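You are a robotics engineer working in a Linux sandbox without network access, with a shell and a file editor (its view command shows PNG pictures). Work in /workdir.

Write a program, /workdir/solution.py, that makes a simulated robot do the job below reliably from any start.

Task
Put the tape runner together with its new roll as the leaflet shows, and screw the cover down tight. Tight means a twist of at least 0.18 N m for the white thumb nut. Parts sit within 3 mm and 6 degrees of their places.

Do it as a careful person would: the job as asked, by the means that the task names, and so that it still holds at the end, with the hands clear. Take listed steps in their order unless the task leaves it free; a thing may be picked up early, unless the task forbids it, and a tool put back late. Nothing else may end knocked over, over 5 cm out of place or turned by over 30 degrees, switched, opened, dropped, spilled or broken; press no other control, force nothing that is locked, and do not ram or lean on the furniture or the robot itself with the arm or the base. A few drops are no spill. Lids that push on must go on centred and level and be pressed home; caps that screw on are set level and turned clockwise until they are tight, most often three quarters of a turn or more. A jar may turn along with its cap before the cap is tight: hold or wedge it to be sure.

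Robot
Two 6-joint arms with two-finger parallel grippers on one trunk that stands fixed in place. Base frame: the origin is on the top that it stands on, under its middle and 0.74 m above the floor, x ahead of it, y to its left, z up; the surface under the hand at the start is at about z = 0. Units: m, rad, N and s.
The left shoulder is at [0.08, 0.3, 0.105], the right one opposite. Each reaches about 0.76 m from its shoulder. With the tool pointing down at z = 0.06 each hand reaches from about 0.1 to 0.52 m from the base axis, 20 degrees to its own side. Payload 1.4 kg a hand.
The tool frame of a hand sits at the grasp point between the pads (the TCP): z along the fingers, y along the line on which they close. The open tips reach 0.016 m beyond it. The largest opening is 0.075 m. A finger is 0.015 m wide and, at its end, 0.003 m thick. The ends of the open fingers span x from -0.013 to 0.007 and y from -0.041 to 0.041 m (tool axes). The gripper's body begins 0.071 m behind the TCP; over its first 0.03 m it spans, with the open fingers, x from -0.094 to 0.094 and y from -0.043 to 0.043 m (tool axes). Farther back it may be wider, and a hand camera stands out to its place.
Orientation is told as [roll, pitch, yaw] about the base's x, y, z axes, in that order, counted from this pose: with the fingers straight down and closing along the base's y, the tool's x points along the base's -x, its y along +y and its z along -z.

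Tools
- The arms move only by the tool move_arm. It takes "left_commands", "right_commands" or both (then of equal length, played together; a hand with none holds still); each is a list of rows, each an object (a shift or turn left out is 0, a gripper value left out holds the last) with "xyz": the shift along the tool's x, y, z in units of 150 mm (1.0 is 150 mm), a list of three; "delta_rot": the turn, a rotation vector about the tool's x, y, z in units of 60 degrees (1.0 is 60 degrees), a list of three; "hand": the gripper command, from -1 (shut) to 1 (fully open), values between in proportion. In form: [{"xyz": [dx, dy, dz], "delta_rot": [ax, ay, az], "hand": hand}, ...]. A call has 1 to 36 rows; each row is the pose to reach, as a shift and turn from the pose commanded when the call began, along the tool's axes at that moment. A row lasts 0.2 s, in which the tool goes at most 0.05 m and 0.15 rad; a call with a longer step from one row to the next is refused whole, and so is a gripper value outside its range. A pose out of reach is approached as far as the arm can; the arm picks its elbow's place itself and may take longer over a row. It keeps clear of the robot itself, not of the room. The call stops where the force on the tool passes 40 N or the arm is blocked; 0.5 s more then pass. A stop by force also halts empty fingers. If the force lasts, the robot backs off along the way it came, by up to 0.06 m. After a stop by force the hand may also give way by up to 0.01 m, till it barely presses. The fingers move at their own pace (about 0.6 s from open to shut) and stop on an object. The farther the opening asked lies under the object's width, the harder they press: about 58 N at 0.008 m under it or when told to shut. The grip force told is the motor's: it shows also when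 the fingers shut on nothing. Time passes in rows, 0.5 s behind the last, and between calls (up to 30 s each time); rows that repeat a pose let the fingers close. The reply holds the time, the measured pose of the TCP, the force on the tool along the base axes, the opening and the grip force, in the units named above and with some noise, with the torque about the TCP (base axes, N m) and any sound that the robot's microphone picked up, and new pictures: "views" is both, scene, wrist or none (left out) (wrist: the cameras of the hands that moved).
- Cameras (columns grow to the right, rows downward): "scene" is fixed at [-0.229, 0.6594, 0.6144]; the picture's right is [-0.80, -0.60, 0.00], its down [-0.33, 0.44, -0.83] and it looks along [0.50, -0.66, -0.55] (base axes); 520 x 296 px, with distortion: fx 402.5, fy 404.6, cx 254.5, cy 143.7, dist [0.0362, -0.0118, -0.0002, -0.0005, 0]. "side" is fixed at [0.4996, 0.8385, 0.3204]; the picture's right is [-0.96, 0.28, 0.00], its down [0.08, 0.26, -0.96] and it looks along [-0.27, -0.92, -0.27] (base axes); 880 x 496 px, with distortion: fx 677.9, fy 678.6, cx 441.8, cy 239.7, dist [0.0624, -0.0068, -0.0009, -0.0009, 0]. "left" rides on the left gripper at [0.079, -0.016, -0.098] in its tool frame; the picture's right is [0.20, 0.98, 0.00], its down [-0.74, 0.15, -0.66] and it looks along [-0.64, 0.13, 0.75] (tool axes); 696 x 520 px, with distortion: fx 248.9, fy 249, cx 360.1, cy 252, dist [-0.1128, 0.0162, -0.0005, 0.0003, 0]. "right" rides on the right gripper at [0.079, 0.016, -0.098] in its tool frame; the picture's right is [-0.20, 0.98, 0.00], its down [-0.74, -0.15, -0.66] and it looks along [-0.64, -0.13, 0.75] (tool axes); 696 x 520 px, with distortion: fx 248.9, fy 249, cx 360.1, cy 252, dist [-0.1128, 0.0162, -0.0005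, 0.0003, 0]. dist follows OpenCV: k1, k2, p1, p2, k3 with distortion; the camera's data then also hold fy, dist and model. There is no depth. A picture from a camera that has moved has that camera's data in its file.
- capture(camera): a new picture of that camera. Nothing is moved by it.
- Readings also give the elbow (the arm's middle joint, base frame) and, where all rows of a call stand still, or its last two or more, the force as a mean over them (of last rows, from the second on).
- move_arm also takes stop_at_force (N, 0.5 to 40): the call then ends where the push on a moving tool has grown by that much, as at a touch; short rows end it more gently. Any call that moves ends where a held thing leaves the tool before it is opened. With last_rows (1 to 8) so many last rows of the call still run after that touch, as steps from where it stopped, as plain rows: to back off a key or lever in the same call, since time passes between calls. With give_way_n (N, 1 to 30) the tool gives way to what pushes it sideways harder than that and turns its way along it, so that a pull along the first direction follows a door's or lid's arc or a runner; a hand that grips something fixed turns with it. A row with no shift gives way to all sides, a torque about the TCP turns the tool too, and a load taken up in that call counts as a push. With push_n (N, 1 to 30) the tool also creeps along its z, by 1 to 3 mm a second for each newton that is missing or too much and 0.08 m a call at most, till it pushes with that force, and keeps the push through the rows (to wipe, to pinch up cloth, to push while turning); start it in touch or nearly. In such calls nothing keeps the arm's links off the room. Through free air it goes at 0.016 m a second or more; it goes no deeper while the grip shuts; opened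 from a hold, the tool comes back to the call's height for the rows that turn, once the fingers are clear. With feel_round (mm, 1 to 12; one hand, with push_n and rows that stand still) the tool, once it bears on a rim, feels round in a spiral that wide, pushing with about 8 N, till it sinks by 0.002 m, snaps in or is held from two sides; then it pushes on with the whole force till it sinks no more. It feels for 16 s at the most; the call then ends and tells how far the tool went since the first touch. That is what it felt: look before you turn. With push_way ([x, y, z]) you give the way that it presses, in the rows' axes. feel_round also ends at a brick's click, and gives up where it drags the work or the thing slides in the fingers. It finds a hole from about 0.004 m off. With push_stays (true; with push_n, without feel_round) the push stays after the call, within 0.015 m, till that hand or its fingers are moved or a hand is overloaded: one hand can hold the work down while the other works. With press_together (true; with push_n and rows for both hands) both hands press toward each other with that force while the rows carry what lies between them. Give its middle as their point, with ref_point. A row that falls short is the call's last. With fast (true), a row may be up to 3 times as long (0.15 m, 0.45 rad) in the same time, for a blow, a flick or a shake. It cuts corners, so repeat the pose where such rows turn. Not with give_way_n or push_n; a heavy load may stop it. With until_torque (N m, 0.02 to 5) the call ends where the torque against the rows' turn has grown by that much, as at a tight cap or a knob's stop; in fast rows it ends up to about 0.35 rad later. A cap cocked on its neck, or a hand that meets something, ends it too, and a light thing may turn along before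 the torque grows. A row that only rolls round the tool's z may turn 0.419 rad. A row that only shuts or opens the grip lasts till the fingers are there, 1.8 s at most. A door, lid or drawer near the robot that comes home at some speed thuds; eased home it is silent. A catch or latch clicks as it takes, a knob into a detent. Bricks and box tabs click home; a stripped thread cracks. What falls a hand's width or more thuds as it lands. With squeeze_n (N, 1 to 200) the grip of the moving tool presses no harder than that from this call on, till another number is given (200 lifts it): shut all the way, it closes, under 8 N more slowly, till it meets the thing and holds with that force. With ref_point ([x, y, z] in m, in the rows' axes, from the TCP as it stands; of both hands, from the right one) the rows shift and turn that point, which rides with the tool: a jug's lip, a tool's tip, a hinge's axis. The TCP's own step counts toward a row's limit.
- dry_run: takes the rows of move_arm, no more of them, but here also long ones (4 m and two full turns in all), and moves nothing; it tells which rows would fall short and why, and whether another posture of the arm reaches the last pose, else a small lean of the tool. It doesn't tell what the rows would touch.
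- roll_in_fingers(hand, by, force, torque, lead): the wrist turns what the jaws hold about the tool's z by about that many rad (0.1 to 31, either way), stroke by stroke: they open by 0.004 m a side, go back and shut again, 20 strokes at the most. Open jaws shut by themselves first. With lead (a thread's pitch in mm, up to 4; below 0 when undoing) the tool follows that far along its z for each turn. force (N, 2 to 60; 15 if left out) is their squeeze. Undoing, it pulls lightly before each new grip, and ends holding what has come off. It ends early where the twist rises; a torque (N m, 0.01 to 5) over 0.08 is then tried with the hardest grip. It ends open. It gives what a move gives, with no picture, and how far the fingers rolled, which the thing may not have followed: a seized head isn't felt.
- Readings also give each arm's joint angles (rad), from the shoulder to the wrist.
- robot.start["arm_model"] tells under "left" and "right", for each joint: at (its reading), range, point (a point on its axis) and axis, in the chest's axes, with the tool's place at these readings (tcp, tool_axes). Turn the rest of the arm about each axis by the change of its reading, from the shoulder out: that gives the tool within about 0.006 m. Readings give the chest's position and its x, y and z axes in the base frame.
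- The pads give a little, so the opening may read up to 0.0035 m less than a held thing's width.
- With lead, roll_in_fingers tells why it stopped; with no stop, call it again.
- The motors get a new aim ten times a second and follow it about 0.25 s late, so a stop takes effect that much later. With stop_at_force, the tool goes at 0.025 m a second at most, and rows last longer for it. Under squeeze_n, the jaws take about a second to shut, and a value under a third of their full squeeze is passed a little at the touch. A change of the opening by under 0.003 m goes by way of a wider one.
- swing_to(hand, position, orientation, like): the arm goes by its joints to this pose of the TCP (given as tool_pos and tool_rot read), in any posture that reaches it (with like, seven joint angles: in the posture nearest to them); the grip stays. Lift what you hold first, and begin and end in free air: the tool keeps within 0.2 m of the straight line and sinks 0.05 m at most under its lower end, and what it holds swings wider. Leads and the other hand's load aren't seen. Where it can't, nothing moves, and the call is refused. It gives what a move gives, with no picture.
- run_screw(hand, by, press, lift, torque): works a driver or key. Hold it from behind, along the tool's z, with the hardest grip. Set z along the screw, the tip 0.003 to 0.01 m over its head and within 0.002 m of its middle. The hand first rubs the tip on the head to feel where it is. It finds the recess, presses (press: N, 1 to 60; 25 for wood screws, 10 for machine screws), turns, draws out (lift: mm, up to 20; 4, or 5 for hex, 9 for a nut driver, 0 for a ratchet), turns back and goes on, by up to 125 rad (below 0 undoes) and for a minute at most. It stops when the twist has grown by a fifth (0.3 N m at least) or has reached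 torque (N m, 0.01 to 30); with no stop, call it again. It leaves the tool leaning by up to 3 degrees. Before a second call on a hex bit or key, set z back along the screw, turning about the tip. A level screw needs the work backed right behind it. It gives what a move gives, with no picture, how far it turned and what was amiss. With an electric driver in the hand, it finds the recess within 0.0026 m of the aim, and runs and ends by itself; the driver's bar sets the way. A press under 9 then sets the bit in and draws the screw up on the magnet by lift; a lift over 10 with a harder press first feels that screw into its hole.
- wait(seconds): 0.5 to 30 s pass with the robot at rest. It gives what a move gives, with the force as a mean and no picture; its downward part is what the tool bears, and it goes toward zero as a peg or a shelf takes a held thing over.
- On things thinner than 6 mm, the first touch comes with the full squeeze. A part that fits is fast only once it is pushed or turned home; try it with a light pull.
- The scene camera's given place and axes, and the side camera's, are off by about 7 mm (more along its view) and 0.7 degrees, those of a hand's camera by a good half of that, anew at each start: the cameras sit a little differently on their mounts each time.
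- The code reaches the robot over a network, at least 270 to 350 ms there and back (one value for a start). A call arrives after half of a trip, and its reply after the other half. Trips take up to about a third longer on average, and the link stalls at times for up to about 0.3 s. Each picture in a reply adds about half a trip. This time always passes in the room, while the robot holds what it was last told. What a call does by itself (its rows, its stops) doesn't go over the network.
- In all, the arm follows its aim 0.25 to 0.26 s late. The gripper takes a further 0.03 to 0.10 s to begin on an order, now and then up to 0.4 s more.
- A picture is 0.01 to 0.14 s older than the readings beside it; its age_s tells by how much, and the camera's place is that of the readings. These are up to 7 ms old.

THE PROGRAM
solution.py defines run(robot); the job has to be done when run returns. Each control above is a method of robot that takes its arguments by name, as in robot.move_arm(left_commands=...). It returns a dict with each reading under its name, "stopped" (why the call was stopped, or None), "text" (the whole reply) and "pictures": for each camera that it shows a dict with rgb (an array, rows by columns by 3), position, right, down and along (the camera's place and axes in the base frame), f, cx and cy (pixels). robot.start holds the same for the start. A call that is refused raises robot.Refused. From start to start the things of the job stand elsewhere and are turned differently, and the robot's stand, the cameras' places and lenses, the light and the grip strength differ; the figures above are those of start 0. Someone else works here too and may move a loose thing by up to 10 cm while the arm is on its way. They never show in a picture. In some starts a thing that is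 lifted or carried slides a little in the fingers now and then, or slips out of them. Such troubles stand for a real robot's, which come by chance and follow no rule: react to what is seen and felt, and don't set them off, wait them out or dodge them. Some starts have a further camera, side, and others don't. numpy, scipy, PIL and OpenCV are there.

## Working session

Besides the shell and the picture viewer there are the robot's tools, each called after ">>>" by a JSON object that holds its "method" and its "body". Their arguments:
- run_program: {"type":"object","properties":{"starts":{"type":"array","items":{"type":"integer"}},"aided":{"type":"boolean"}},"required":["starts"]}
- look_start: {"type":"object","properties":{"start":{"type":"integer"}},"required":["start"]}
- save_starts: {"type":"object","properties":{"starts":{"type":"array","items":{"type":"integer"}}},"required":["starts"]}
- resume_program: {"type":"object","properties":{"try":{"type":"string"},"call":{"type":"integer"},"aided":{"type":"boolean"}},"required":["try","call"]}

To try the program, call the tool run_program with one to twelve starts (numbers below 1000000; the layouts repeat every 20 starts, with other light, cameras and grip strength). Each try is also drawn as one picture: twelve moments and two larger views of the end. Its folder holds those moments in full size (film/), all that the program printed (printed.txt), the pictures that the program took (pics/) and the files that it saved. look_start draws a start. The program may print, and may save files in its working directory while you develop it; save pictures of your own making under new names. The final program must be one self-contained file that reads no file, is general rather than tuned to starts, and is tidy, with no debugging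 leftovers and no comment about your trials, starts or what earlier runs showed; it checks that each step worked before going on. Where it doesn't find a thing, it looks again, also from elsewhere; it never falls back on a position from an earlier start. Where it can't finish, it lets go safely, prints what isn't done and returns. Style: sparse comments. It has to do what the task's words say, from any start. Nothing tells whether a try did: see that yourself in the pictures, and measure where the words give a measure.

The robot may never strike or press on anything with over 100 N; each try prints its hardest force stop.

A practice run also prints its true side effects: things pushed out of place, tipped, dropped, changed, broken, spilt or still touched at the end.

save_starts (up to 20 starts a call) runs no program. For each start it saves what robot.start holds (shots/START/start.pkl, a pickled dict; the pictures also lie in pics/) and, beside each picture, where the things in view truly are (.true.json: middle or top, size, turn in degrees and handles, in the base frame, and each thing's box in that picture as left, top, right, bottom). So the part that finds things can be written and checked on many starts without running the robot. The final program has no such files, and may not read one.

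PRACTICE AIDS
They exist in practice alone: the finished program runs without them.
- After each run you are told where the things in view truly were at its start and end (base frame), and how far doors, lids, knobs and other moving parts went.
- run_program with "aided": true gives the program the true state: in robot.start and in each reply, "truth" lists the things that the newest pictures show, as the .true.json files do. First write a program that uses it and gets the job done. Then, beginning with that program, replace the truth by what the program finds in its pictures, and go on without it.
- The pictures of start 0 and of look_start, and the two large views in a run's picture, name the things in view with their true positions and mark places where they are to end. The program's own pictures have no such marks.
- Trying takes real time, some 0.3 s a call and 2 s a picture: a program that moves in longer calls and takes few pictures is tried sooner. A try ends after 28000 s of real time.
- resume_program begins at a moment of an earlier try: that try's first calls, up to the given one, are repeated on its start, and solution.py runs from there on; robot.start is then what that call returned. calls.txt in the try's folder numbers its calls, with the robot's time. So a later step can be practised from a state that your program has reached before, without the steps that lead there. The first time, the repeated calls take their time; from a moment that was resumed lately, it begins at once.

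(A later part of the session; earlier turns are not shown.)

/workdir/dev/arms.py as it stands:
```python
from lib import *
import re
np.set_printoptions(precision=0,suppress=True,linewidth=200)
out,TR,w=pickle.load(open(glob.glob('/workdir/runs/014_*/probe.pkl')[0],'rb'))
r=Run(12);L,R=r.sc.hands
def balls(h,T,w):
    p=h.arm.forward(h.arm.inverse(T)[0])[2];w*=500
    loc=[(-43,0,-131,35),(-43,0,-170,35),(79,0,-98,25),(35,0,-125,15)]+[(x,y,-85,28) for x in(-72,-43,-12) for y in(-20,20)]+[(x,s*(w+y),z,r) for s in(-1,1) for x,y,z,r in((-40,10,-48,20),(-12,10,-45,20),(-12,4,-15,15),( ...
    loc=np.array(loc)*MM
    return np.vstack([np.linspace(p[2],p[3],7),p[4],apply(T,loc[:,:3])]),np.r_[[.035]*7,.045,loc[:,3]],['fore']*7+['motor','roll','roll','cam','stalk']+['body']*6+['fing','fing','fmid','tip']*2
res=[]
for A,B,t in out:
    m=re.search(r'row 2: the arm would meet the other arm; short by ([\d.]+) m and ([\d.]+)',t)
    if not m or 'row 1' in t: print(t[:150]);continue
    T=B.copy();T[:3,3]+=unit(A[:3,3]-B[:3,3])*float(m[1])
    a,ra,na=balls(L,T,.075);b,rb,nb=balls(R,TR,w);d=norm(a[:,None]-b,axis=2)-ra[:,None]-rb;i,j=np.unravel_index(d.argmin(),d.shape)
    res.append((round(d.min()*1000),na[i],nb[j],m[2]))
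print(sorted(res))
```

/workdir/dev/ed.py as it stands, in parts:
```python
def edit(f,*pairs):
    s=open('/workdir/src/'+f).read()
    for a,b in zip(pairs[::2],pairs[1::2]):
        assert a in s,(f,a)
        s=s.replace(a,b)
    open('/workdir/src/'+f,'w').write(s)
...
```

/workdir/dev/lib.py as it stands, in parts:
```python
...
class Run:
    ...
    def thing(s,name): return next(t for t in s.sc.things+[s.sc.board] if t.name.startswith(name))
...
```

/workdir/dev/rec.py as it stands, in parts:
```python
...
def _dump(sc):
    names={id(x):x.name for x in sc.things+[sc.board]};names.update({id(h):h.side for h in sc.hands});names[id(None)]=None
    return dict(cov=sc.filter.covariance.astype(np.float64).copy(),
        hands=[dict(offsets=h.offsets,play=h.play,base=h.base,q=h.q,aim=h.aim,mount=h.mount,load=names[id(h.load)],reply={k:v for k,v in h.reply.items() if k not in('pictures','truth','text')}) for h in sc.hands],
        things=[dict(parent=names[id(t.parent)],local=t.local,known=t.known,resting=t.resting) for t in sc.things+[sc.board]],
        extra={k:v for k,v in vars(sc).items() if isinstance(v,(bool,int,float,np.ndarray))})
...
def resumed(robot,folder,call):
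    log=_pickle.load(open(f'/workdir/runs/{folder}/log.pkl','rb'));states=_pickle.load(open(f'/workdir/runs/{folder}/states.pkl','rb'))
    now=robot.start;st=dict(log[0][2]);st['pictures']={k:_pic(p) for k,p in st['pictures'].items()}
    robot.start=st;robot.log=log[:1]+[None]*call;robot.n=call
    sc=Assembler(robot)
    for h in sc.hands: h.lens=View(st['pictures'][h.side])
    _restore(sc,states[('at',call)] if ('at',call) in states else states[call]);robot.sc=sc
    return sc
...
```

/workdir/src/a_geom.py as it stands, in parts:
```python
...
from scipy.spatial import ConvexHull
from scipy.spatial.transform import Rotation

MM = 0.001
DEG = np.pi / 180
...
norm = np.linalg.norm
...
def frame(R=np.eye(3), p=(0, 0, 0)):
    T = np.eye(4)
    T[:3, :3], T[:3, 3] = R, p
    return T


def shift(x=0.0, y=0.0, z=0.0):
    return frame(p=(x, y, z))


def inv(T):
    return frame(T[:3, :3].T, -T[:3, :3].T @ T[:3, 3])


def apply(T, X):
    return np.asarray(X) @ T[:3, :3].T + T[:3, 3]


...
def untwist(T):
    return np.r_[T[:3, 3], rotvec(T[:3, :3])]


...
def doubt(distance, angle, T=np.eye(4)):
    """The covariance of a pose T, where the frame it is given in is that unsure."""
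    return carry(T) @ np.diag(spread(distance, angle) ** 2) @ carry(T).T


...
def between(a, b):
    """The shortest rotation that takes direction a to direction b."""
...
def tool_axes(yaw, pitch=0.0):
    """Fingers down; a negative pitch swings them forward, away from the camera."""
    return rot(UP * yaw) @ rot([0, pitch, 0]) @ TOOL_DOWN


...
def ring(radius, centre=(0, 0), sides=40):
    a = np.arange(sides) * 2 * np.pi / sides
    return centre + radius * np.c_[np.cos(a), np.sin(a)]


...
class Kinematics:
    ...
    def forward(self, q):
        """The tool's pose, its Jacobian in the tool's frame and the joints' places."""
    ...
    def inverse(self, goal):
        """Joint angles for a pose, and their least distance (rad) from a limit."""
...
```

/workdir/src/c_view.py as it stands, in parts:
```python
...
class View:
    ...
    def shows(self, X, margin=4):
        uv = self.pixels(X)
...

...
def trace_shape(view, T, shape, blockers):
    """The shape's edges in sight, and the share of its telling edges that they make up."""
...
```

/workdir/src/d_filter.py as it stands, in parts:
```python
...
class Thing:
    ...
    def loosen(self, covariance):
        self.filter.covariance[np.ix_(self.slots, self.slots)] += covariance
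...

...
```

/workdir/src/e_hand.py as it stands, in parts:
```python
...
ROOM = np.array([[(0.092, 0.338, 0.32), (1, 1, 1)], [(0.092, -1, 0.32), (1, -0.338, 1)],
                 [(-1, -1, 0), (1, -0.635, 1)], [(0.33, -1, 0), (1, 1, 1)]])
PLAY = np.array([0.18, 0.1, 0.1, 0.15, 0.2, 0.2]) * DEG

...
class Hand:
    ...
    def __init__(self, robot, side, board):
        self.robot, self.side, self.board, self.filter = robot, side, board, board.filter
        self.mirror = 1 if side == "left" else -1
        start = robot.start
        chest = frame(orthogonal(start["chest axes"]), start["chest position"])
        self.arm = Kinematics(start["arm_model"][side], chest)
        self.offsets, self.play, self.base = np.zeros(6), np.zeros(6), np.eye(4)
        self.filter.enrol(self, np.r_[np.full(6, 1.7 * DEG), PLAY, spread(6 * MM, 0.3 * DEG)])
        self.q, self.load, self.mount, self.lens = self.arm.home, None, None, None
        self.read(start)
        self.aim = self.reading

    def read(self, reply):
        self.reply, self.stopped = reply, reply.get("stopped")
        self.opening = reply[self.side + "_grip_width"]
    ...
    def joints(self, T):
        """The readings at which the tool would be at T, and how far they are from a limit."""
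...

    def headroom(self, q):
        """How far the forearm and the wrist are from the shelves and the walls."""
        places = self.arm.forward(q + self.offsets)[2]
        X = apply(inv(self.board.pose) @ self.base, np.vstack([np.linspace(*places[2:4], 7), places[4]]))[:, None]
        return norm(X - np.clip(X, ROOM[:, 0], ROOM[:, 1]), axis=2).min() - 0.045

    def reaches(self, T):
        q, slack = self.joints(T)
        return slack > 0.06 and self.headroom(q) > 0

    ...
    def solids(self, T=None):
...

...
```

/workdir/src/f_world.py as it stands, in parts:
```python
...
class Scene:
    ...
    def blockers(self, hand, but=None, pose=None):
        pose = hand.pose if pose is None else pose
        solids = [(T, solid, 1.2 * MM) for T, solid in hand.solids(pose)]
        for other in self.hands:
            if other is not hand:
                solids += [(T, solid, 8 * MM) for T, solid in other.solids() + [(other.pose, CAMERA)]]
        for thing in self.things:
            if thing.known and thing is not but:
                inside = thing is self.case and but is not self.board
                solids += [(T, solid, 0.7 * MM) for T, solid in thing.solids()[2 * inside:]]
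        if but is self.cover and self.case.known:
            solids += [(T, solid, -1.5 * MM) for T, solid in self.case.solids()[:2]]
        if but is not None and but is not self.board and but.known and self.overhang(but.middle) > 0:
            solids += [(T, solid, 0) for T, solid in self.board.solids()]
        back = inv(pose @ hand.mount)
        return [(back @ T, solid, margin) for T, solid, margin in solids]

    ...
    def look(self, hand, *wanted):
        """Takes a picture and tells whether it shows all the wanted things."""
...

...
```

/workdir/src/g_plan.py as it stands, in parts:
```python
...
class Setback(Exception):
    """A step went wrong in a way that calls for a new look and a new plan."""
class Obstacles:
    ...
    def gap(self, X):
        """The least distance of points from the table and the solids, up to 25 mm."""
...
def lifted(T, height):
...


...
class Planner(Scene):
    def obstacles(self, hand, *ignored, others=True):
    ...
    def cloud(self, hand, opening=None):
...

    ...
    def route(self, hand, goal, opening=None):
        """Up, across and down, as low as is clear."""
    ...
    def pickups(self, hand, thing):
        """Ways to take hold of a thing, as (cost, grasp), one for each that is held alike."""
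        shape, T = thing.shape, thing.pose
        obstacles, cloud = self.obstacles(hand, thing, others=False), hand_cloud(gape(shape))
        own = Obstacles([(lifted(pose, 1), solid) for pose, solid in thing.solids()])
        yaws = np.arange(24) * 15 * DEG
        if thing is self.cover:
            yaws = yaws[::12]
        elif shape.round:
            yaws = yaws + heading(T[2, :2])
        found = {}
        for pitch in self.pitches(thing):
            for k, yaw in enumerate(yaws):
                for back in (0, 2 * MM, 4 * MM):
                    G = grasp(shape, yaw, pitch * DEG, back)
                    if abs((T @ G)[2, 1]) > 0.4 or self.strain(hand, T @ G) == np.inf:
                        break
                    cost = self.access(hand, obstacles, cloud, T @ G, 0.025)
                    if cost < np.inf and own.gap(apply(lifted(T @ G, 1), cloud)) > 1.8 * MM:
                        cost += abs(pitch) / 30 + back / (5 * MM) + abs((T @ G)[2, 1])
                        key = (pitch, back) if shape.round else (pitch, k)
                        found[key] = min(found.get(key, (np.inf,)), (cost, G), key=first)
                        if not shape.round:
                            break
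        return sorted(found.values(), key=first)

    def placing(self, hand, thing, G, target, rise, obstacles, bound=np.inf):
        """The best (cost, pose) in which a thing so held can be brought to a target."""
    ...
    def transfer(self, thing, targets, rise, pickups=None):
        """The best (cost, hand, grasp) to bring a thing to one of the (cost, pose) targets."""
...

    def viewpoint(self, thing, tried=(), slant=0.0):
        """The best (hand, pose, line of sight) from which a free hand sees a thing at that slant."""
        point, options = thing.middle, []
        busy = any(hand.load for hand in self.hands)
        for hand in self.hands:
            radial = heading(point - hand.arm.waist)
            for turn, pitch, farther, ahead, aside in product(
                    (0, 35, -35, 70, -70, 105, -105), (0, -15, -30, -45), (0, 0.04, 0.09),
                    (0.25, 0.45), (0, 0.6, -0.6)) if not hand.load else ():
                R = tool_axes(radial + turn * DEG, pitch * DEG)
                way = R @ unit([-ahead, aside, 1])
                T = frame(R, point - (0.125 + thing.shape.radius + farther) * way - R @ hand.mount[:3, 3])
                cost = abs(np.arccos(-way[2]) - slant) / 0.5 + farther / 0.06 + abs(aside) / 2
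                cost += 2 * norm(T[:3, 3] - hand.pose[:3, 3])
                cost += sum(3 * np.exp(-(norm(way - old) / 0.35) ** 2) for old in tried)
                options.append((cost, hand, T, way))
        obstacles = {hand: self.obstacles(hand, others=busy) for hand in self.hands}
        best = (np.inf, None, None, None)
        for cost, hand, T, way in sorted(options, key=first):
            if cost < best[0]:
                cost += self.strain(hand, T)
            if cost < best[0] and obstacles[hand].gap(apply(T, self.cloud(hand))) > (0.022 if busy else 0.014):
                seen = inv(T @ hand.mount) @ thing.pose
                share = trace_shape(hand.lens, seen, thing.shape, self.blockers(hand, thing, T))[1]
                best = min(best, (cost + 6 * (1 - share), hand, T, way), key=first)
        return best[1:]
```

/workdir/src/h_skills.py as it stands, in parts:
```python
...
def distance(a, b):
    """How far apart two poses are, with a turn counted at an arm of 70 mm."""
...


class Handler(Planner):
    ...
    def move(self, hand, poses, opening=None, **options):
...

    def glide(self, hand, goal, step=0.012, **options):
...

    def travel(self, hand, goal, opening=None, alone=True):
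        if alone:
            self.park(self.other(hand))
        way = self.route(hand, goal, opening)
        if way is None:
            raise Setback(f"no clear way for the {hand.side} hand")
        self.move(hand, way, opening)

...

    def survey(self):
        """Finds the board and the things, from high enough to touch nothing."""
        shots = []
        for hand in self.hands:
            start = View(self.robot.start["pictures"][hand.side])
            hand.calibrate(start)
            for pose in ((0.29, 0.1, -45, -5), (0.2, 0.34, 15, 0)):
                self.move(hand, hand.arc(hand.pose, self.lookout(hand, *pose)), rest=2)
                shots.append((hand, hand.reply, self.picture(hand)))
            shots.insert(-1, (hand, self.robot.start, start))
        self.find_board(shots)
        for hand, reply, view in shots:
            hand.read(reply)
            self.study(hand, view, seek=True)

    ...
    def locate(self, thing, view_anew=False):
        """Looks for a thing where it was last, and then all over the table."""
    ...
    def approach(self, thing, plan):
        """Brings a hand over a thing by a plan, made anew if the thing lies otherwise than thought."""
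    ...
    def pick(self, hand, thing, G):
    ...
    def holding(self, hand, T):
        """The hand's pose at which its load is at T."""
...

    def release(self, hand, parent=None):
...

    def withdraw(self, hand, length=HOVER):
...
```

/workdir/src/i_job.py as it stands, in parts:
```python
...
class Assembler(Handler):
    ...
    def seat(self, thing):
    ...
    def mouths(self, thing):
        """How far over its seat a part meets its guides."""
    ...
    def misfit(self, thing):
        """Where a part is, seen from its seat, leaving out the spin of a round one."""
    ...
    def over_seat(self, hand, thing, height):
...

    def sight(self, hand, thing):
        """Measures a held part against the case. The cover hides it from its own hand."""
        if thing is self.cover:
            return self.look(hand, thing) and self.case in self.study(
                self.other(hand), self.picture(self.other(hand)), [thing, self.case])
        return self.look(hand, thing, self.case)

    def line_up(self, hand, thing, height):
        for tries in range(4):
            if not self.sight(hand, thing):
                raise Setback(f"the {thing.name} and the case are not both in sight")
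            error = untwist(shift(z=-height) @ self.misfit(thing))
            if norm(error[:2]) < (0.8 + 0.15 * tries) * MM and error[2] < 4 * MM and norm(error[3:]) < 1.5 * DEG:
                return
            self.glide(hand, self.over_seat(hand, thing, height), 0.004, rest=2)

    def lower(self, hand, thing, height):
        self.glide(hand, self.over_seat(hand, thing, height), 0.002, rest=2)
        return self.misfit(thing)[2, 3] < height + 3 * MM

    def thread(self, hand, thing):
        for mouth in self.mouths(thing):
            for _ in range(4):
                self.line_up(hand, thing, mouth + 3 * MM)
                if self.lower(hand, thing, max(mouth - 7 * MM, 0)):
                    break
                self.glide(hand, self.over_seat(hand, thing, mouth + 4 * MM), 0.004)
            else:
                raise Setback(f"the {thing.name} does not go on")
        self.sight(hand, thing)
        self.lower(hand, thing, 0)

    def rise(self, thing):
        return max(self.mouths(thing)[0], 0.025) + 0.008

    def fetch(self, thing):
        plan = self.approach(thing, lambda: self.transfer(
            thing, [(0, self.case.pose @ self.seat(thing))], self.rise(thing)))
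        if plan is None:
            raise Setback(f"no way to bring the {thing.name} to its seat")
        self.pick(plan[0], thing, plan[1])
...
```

```bash
cd /workdir/dev; cat >> arms.py <<'E'
rows=[]
for A,B,t in out:
    q=L.arm.inverse(A)[0];p=L.arm.forward(q)[2];a,ra,na=balls(L,A,.075)
    own=np.vstack([p[0]*[1,1,.3],p[0],np.linspace(p[1],p[2],9)]);d=norm(a[7:,None]-own,axis=2)-ra[7:,None]-.04;i,j=np.unravel_index(d.argmin(),d.shape)
    d2=norm(a[10:,None]-a[:5],axis=2)-ra[10:,None]-.035
    rows.append((round(d.min()*1000),round(d2.min()*1000),na[7+i],j,"row 1: the arm would meet the robot's body" in t,(A[:3,3]*1000).round(),(q/DEG).round()))
for x in sorted(rows,key=lambda x:x[0])[:42]: print(*x)
print([x[0] for x in rows if x[4]])
E
python arms.py | tail -43
```

```text
-52 92 cam 1 True [173. 306.  28.] [ -2. -79. 162.  58.  91.   1.]
-49 99 cam 1 True [198. 306.  62.] [  5. -80. 159.  53.  99.   8.]
-47 90 body 2 True [115. 277.  29.] [  -3.  -51.  154.   82.   67. -105.]
-46 96 cam 2 True [196. 321.  79.] [-15. -58. 148.  56.  82. -12.]
-35 85 fing 2 True [121. 298.  38.] [ 33. -46. 152.  74.  90. -46.]
-33 79 cam 3 True [154. 287.  74.] [ 11. -53. 145.  69.  96.  16.]
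-31 102 cam 2 True [218. 308. 109.] [  8. -59. 145.  54. 104.  16.]
-29 89 cam 3 True [155. 322.  87.] [-39. -69. 147.  72.  67. -34.]
-20 62 cam 5 True [118. 308.  90.] [ -1. -48. 140.  81.  88. -19.]
-20 86 cam 3 True [194. 332.  91.] [-15. -42. 139.  63.  86. -10.]
-20 84 body 2 True [130. 298.  36.] [ 16. -42. 151.  68.  88. -30.]
-17 78 fing 2 True [136. 319.  70.] [  3. -40. 143.  75.  89. -36.]
-11 95 cam 2 True [206. 325. 102.] [-17. -48. 140.  60.  78. -21.]
-10 85 cam 3 False [170. 277.  77.] [ 12. -41. 141.  68.  96.  25.]
-8 72 cam 4 False [184. 308. 111.] [ -3. -35. 131.  72.  88.  -7.]
-2 133 cam 0 True [235. 320.  23.] [-23. -66. 169.  31.  67. -21.]
1 112 fing 2 True [179. 324.  43.] [-28. -39. 149.  66.  64. -79.]
9 111 fing 2 False [200. 309.  68.] [ 12. -31. 140.  71.  88. -90.]
10 94 fmid 2 False [177. 316. 111.] [  4. -34. 131.  81.  84. -67.]
14 108 fing 2 False [197. 328.  43.] [-30. -30. 145.  66.  60. -93.]
15 90 fing 2 False [191. 328.  95.] [-32. -32. 134.  80.  60. -95.]
16 110 body 2 True [209. 317.  22.] [-46. -39. 159.  52.  42. -80.]
20 119 cam 2 True [207. 306.  27.] [ -4. -32. 149.  50.  78. -42.]
22 115 cam 2 False [245. 320.  31.] [ -6. -20. 142.  45.  84. -25.]
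26 105 fing 2 False [198. 301.  68.] [  2. -32. 139.  65.  80. -52.]
26 103 cam 2 False [213. 307.  88.] [-35. -42. 143.  66.  48. -72.]
26 105 cam 2 False [260. 333.  42.] [ -9. -13. 134.  48.  89.  -6.]
27 115 cam 2 False [222. 333.  92.] [-24. -39. 139.  60.  67. -47.]
27 114 fing 2 False [213. 304.  63.] [ -9. -28. 139.  66.  69. -81.]
29 87 cam 3 False [241. 318. 113.] [ -6. -26. 127.  63.  86. -14.]
30 135 cam 2 False [283. 332.  37.] [ -4. -33. 153.  24.  99.  12.]
32 112 fing 2 False [215. 320.  79.] [-12. -28. 135.  69.  71. -79.]
37 110 cam 2 False [228. 331.  82.] [-16. -32. 137.  59.  75. -42.]
39 119 fing 2 False [224. 330.  59.] [  1. -23. 137.  65.  86. -87.]
41 108 fing 2 False [222. 332.  87.] [ -3. -24. 131.  74.  83. -93.]
43 113 fing 2 False [228. 329.  56.] [-16. -21. 137.  65.  69. -92.]
45 102 cam 2 False [259. 333.  92.] [-11. -23. 130.  56.  81. -26.]
49 142 cam 2 False [283. 332.  72.] [-25. -37. 149.  32.  59. -35.]
58 91 fing 2 False [240. 330.  81.] [ -28.  -14.  128.   77.   57. -110.]
64 136 body 2 False [243. 320.  24.] [-17. -24. 147.  45.  65. -64.]
64 103 cam 3 False [268. 332.  57.] [ -6. -10. 128.  55.  86. -29.]
71 111 fing 2 False [262. 331.  63.] [  -7.  -13.  129.   68.   78. -110.]
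[-33, -2, -52, -31, 16, -49, -35, -29, -47, -17, 20, -20, -20, -11, 1, -20, -46]
```

```bash
cd /workdir; python - <<'E'
import sys; sys.path.insert(0,'/workdir/dev')
from ed import *
edit('e_hand.py','''PLAY = np''','''# The gripper as balls (x, y, z, radius), to keep it off the robot's own links.
BALLS = np.array([(79, 0, -98, 25), (-43, 0, -140, 35)] + [
    (x, side * y, z, radius) for side in (-1, 1)
    for x, y, z, radius in ((-72, 20, -85, 28), (-12, 20, -85, 28), (-30, 45, -48, 22), (-5, 38, -5, 14))]) * MM
PLAY = np''')
between('e_hand.py','    def headroom(','    def reaches(','''    def balls(self, q):
        """The arm as balls: 8 from the base to the elbow, 7 on to the wrist, then the gripper."""
        T, _, places = self.arm.forward(q + self.offsets)
        X = np.vstack([places[0] * [1, 1, 0.5], np.linspace(places[1], places[2], 7),
                       np.linspace(places[2], places[3], 7)[1:], places[4], apply(T, BALLS[:, :3])])
        return apply(self.base, X), np.r_[np.full(8, 0.04), np.full(7, 0.045), BALLS[:, 3]]

    def headroom(self, q):
        """How far the arm is from the shelves, the walls, its own base and the parked other arm."""
        X, radii = self.balls(q)
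        local = apply(inv(self.board.pose), X[8:15])[:, None]
        room = norm(local - np.clip(local, ROOM[:, 0], ROOM[:, 1]), axis=2).min() - 0.045
        own = cdist(X[15:], X[:7]) - radii[15:, None] - radii[:7] - 0.018
        other = cdist(X, self.parked[0] * [1, -1, 1]) - radii[:, None] - self.parked[1] - 0.03
        return min(room, own.min(), other.min())

    def lookout(self, x, y, yaw, pitch):
        return frame(tool_axes(yaw * DEG * self.mirror, pitch * DEG), (x, y * self.mirror, 0.14))

''')
edit('e_hand.py','''        self.aim = self.reading

''','''        self.aim = self.reading
        self.parked = self.balls(self.joints(self.lookout(*PARK))[0])

''','PINCH = ','PARK = (0.22, 0.34, 15, 0)\nPINCH = ')
edit('a_geom.py','from scipy.spatial.transform','from scipy.spatial.distance import cdist\nfrom scipy.spatial.transform')
between('h_skills.py','    def travel(','    def survey(','''    def drive(self, hand, goal, opening=None):
        way = self.route(hand, goal, opening)
        if way is None:
            raise Setback(f"no clear way for the {hand.side} hand")
        self.move(hand, way, opening)

    def park(self, hand):
        if distance(hand.pose, hand.lookout(*PARK)) > 0.02:
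            self.drive(hand, hand.lookout(*PARK))

    def travel(self, hand, goal, opening=None):
        self.park(self.other(hand))
        self.drive(hand, goal, opening)

''')
edit('h_skills.py','(0.2, 0.34, 15, 0)):','PARK):','self.lookout(hand, *pose)','hand.lookout(*pose)')
edit('g_plan.py','def viewpoint(self, thing, tried=(), slant=0.0):','def viewpoint(self, thing, tried):',' sees a thing at that slant.',' sees a thing.',
 '        busy = any(hand.load for hand in self.hands)\n','','abs(np.arccos(-way[2]) - slant) / 0.5','np.arccos(-way[2]) / 0.5','others=busy','others=False','(0.022 if busy else 0.014)','0.014',
 '''            if cost < best[0] and obstacles[hand].gap(apply(T, self.cloud(hand))) > 0.014:
                seen = inv(T @ hand.mount) @ thing.pose
                share = trace_shape(hand.lens, seen, thing.shape, self.blockers(hand, thing, T))[1]
                best = min(best, (cost + 6 * (1 - share), hand, T, way), key=first)
''','''            if cost < best[0] and obstacles[hand].gap(apply(T, self.cloud(hand))) > 0.014:
                best = min(best, (cost + 6 * (1 - self.share(hand, thing, T)), hand, T, way), key=first)
''','''    def viewpoint(''','''    def share(self, hand, thing, T):
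        """How much of a thing's outline a hand at T would see."""
        seen = inv(T @ hand.mount) @ thing.pose
        return trace_shape(hand.lens, seen, thing.shape, self.blockers(hand, thing, T))[1]

    def viewpoint(''')
edit('f_world.py','''                solids += [(T, solid, 0.7 * MM) for T, solid in thing.solids()[2 * inside:]]''',
'''                T = pose @ thing.local if thing is hand.load else thing.pose
                solids += [(T, solid, 0.7 * MM) for solid in thing.shape.solids[2 * inside:]]''',
'if but is self.cover and self.case.known:','if but is self.cover and self.case.known and norm(but.middle - self.case.middle) < 0.15:')
between('i_job.py','    def sight(',None,'''    def sight(self, hand, thing):
        """Measures a held part against what it goes on. Under the cover only the board shows."""
        base = [] if thing is self.cover else [self.cover if thing is self.nut else self.case]
        if not self.look(hand, thing, *base):
            raise Setback(f"the {thing.name} and the case are not both in sight")

    def line_up(self, hand, thing, height):
        for tries in range(4):
            self.sight(hand, thing)
            error = untwist(shift(z=-height) @ self.misfit(thing))
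            if norm(error[:2]) < (0.8 + 0.15 * tries) * MM and error[2] < 4 * MM and norm(error[3:]) < 1.5 * DEG:
                return
            self.glide(hand, self.over_seat(hand, thing, height), 0.004, rest=2)

    def lower(self, hand, thing, height):
        self.glide(hand, self.over_seat(hand, thing, height), 0.002, rest=2)
        return self.misfit(thing)[2, 3] < height + 3 * MM

    def thread(self, hand, thing):
        for mouth in self.mouths(thing):
            self.line_up(hand, thing, mouth + 3 * MM)
            if not self.lower(hand, thing, max(mouth - 7 * MM, 0)):
                raise Setback(f"the {thing.name} does not go on")
        self.sight(hand, thing)
        self.lower(hand, thing, 0)

    def rise(self, thing):
        return max(self.mouths(thing)[0] + 0.008, 0.033 * (thing is self.cover))

    def fetch(self, thing):
        plan = self.approach(thing, lambda: self.transfer(
            thing, [(0, self.case.pose @ self.seat(thing))], self.rise(thing)))
        if plan is None:
            raise Setback(f"no way to bring the {thing.name} to its seat")
        self.pick(plan[0], thing, plan[1])

    def present(self, hand, thing):
        """Brings a held part over its seat. The cover stops beside it first, to see the case."""
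        self.locate(self.case)
        _, target = self.placing(hand, thing, inv(thing.local), self.case.pose @ self.seat(thing),
                                 self.rise(thing), self.obstacles(hand, others=False))
        if target is None:
            raise Setback(f"the {thing.name} cannot reach its seat")
        goal = self.holding(hand, lifted(target, self.rise(thing)))
        if thing is self.cover:
            asides = [shift(*offset, 0.018) @ goal for offset in ring(0.075, sides=12)]
            self.travel(hand, max(filter(hand.reaches, asides), key=lambda T: self.share(hand, self.case, T)))
            if not self.look(hand, thing, self.case):
                raise Setback("the cover and the case are not both in sight")
            goal = self.over_seat(hand, thing, self.rise(thing))
        self.travel(hand, goal)

    def fit_part(self, thing):
        if thing.parent not in self.hands:
            self.fetch(thing)
        hand = thing.parent
        self.present(hand, thing)
        self.thread(hand, thing)
        self.release(hand, self.case)
        thing.loosen(doubt([0.7 * MM, 0.7 * MM, 3 * MM], [0.03, 0.03, 0.01]))
        self.withdraw(hand)
        self.look(hand, thing, self.case)
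''')
E
cat > dev/x6.py <<'E'
def run(robot):
    sc=resumed(robot,'011_start0',154)
    for h in sc.hands: print(' ',h.headroom(h.q),h.headroom(h.joints(h.lookout(*PARK))[0]))
    sc.fit_part(sc.cover)
    sc.fetch(sc.nut);h=sc.nut.parent
    sc.present(h,sc.nut);sc.line_up(h,sc.nut,sc.mouths(sc.nut)[0]+3*MM)
    REC.states[('at',REC.n)]=_dump(sc)
E
dev/build.sh dev dev/x6.py
```

```text
1771 solution.py
```

>>> {"method": "resume_program", "body": {"try": "011_start0", "call": 154, "aided": true}}

```text
start 0: the program ran to its end; ended at 337 s after 33 calls; force stops 0; side effects: runner nut is still touched; picture: runs/015_start0/film.png
truly, at the start (base frame, m): tape runner case middle [0.28, 0.048, 0.033], turned -90.0 degrees; large drive wheel middle [0.424, 0.046, 0.021], turned -133.0 degrees; small drive wheel middle [0.459, 0.333, 0.021], turned -79.0 degrees; new tape roll middle [0.21, 0.296, 0.016], turned 146.0 degrees; red winding spool middle [0.384, 0.203, 0.016], turned -56.0 degrees; black nose roller middle [0.195, -0.03, 0.018], turned 76.0 degrees; green guide roller middle [0.16, -0.185, 0.01], turned -94.0 degrees; tape runner cover middle [0.366, -0.196, 0.031], turned -122.0 degrees; white thumb nut middle [0.229, -0.09, 0.015], turned 99.0 degrees; runner project board middle [0.32, 0.04, 0.004], turned -90.0 degrees; leaflet middle [0.586, 0.045, 0.133], turned -90.0 degrees
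truly, at the end (base frame, m): tape runner case middle [0.28, 0.049, 0.033], turned -90.0 degrees; large drive wheel middle [0.28, 0.005, 0.026], turned -119.0 degrees; small drive wheel middle [0.28, 0.056, 0.026], turned -64.0 degrees; new tape roll middle [0.28, 0.004, 0.026], turned 130.0 degrees; red winding spool middle [0.28, 0.056, 0.026], turned -102.0 degrees; black nose roller middle [0.28, 0.13, 0.023], turned 77.0 degrees; green guide roller middle [0.285, 0.095, 0.023], turned -20.0 degrees; tape runner cover middle [0.28, 0.049, 0.036], turned -90.0 degrees; white thumb nut middle [0.279, 0.006, 0.068], turned 39.0 degrees; runner project board middle [0.32, 0.04, 0.004], turned -90.0 degrees; leaflet middle [0.586, 0.045, 0.133], turned -90.0 degrees

calls 187 pics 14 cpu 6
```

```bash
cd /workdir; cat runs/015_*/trace.txt | cut -c1-170
```

```text
  0.004730798101985897 0.013110888582437499
  0.10018537560736046 0.011714305569765434
#154 fit_part cover
#154 present right cover
   155 mv r n10 at [345.  27. 116.] short [-1.2 -0.6 -1.2] [-0.5  0.4  0. ] F[-0.8 -0.8 -0.8] w13.0  
   156 see cover True q0.96 sc0.66 sh0.43 su17 d[-2.2  0.5  4.4] [-0.5 -3.3  0.2] tilt3.8 
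   156 see case True q0.91 sc0.56 sh0.60 su0 d[-0. -0.  0.] [-0. -0. -0.] tilt0.1r 
   157 mv r n9 at [277.  66.  97.] short [ 1.5 -1.5  0.8] [-0.  -0.4 -0.1] F[-1.7 -3.5 -2. ] w13.0  misfit [ 1.5  1.8 32.2] [ 0.4 -0.   0.1]
#157 line_up right cover 0.0196
   158 see cover True q0.96 sc0.68 sh0.63 su2 d[-0.  -0.2  0.4] [ 0.1 -0.3 -0.1] tilt0.4 misfit [ 1.6  1.6 32.2] [ 0.2 -0.4  0.2]
   159 mv r n4 at [278.  64.  82.] short [0.9 0.5 2.6] [ 0.  -0.4 -0.1] F[1.1 3.3 0.1] w13.0  misfit [-0.6  1.2 17.1] [0.4 0.  0.1]
   160 see cover True q0.94 sc0.65 sh0.63 su0 d[-0.  -0.1  0.1] [ 0.1 -0.1 -0. ] tilt0.4 misfit [-0.8  1.2 16.7] [0.4 0.  0.1]
   161 mv r n1 at [278.  64.  82.] short [0.6 0.6 1.9] [-0.1 -0.2 -0.1] F[-0.9  0.2 -2.1] w13.0  misfit [-0.5  0.6 17.6] [ 0.2 -0.1  0.1]
   162 see cover True q0.95 sc0.66 sh0.63 su0 d[-0.  -0.   0.1] [ 0.1 -0.1 -0. ] tilt0.2 misfit [-0.7  0.8 17.4] [ 0.2 -0.1  0.1]
   163 mv r n4 at [278.  65.  74.] short [ 0.7 -0.2 -0.2] [-0.1  0.  -0.2] F[-0.9 -2.  -1.3] w13.0  misfit [0.3 0.4 9.6] [-0.  -0.1  0.2]
#163 line_up right cover 0.0081
   164 see cover True q0.93 sc0.62 sh0.63 su0 d[-0. -0.  0.] [ 0.1 -0.  -0. ] tilt0.2 misfit [0.2 0.  9.7] [-0.2 -0.2  0.2]
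   165 mv r n5 at [279.  64.  66.] short [ 0.1  0.6 -1.8] [ 0.1  0.  -0. ] F[ 0.1 -0.4 -0.7] w13.0  misfit [-0.7  0.   1.9] [-0.   0.1  0. ]
   166 see cover True q0.94 sc0.60 sh0.63 su0 d[-0. -0.  0.] [ 0.1 -0.   0. ] tilt0.1 misfit [-0.7  0.2  2. ] [-0.1  0.1  0.1]
   167 mv r n2 at [279.  64.  66.] short [ 0.   0.8 -1.7] [-0.1  0.1  0.1] F[0.9 3.3 4.2] w13.0  misfit [-0.7 -0.   1.7] [-0.1 -0.1 -0.1]
#167 release right case
   168 grip (0.024,) -> 24.0 F[0.6 1.6 0.4] 
   169 mv r n4 at [278.  62. 106.] short [ 0.3 -0.5 -0.5] [-0.4  0.2  0.1] F[-1.4 -3.6 -1.9] w24.0  
   170 see cover True q0.98 sc0.68 sh0.76 su0 d[ 0.  -0.3  0.3] [ 0.7  0.4 -0. ] tilt0.9 misfit [-0.8 -0.3  1.5] [-0.9  0.3 -0.1]
   170 see case False q0.89 sc0.38 sh0.00 su3 d[0. 0. 0.] [0. 0. 0.] tilt0.1r 
#170 approach thumb nut .
   171 mv r n14 at [273. -93.  48.] short [ 0.2  1.4 -1.4] [ 0.1 -0.1 -0.2] F[ 0.8 -0.7  0.9] w24.0  
   172 detect thumb nut [229. -91.  13.] tilt9.2
   172 detect thumb nut [229. -91.  13.] tilt9.1
   plan thumb nut cost1.3 left pitch 9->0 yaw -159->-24 to [279.   4.  43.] 1.0s
   173 mv r n12 at [ 222. -339.  140.] short [-1.7 -1.4 -0.2] [0.1 0.5 0.5] F[ 1.7 -1.5  1.4] w24.0  
   174 mv l n27 at [222. -91.  67.] short [ 1.1 -2.  -0.3] [ 0.1 -0.3 -0.2] F[-0.2 -0.9  1.5] w43.4  
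   175 see thumb nut True q0.85 sc0.64 sh1.00 su14 d[-2.1 -1.7 -2. ] [ 0.1 -9.   0.1] tilt0.1r 
   plan thumb nut cost1.0 right pitch -0->0 yaw 54->-7 to [278.   4.  43.] 1.3s
   176 mv l n26 at [220. 340. 140.] short [-0.5  0.2  0.3] [-0.3 -0.1  0.6] F[-1.6  0.1 -1.6] w43.4  
   177 mv r n12 at [224. -92.  69.] short [ 1.7 -0.3 -1. ] [-0.1  0.2  0.5] F[ 0.3 -0.2  0.1] w44.1  
   178 see thumb nut True q0.88 sc0.64 sh1.00 su1 d[0.3 0.  0.2] [0. 0. 0.] tilt0.1r 
#178 pick right thumb nut [-1. -2. 20.]
   179 mv r n2 at [225. -93.  47.] short [ 1.1  0.3 -0.4] [0.1 0.1 0.3] F[-0.9 -0.3  0.9] w44.1  
   180 see thumb nut True q0.95 sc0.52 sh1.00 su1 d[ 0.2 -0.2  0.1] [-0.  0. -0.] tilt0.1r 
   181 mv r n2 at [226. -93.  28.] short [-0.2  0.7  0.2] [0.2 0.2 0.2] F[-1.  -1.6 -0.8] w44.1  
   182 see thumb nut True q0.96 sc0.47 sh1.00 su0 d[ 0.2 -0.1  0.1] [0. 0. 0.] tilt0.1r 
   183 grip (0,) -> 26.2 F[-1.6 -1.2 -0.1] 
#183 hold right thumb nut
#183 present right thumb nut
   184 mv r n17 at [275.   4.  86.] short [ 1.   0.4 -0.6] [ 0.3 -0.1 -0.3] F[-0.5 -0.5 -0.4] w26.2  misfit [-0.5  1.1 22.2] [0.1 0.3 0. ]
#184 line_up right thumb nut 0.0166
   185 see cover True q0.99 sc0.75 sh0.58 su2 d[ 0.5  0.2 -0.1] [-0.1  1.1  0. ] tilt0.3 misfit [-0.5  0.1  1.6] [ 0.2  0.2 -0.1]
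   185 see thumb nut True q0.87 sc0.48 sh0.60 su0 d[-0.  -0.1 -0.3] [ 0.  -0.   0.1] tilt0.4 misfit [-0.7  0.9 22.1] [0.  0.3 0. ]
   186 mv r n2 at [275.   5.  81.] short [ 1.2 -0.1 -0.8] [ 0.2 -0.  -0.1] F[ 0.2 -0.2  1.4] w26.2  misfit [-0.   1.2 17.4] [0.  0.2 0. ]
   187 see cover True q1.00 sc0.76 sh0.61 su2 d[0.3 0.5 0.1] [-0.1  0.1 -0.1] tilt0.4 misfit [-0.5  0.2  1.5] [ 0.3  0.2 -0.1]
   187 see thumb nut True q0.93 sc0.52 sh0.60 su0 d[ 0.1 -0.   0. ] [-0.   0.1  0. ] tilt0.2 misfit [-0.2  0.7 17.4] [0.1 0.2 0. ]
```

```bash
cd /workdir; ls; ls src dev; wc -l src/*; cat dev/build.sh
```

```text
__pycache__
dev
pics
runs
shots
solution.py
src
start0
summ.py
dev:
arms.py
base.py
build.sh
cam.py
case.pkl
case2.pkl
clk.py
ed.py
fing.pkl
fitarm.py
fitcase.py
fitcase2.py
fitfing.py
fitparts.py
kin.py
lib.py
rec.py
shelf.py
shelf2.py
t_det.py
t_survey.py
vis.py
x1.py
x2.py
x3.py
x4.py
x5.py
x6.py
x7.py

src:
a_geom.py
b_shapes.py
c_view.py
d_filter.py
e_hand.py
f_world.py
g_plan.py
h_skills.py
i_job.py
  220 src/a_geom.py
  236 src/b_shapes.py
  219 src/c_view.py
   86 src/d_filter.py
  189 src/e_hand.py
  241 src/f_world.py
  226 src/g_plan.py
  143 src/h_skills.py
   96 src/i_job.py
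 1656 total
#!/bin/bash
# build.sh            -> final ; build.sh dev [extra.py] -> with recorder
cd /workdir
if [ -z "$1" ]; then cat src/[a-z]_*.py > solution.py; else shift; cat src/[a-z]_*.py "$@" dev/rec.py > solution.py; fi
python -m py_compile solution.py && wc -l solution.py
```

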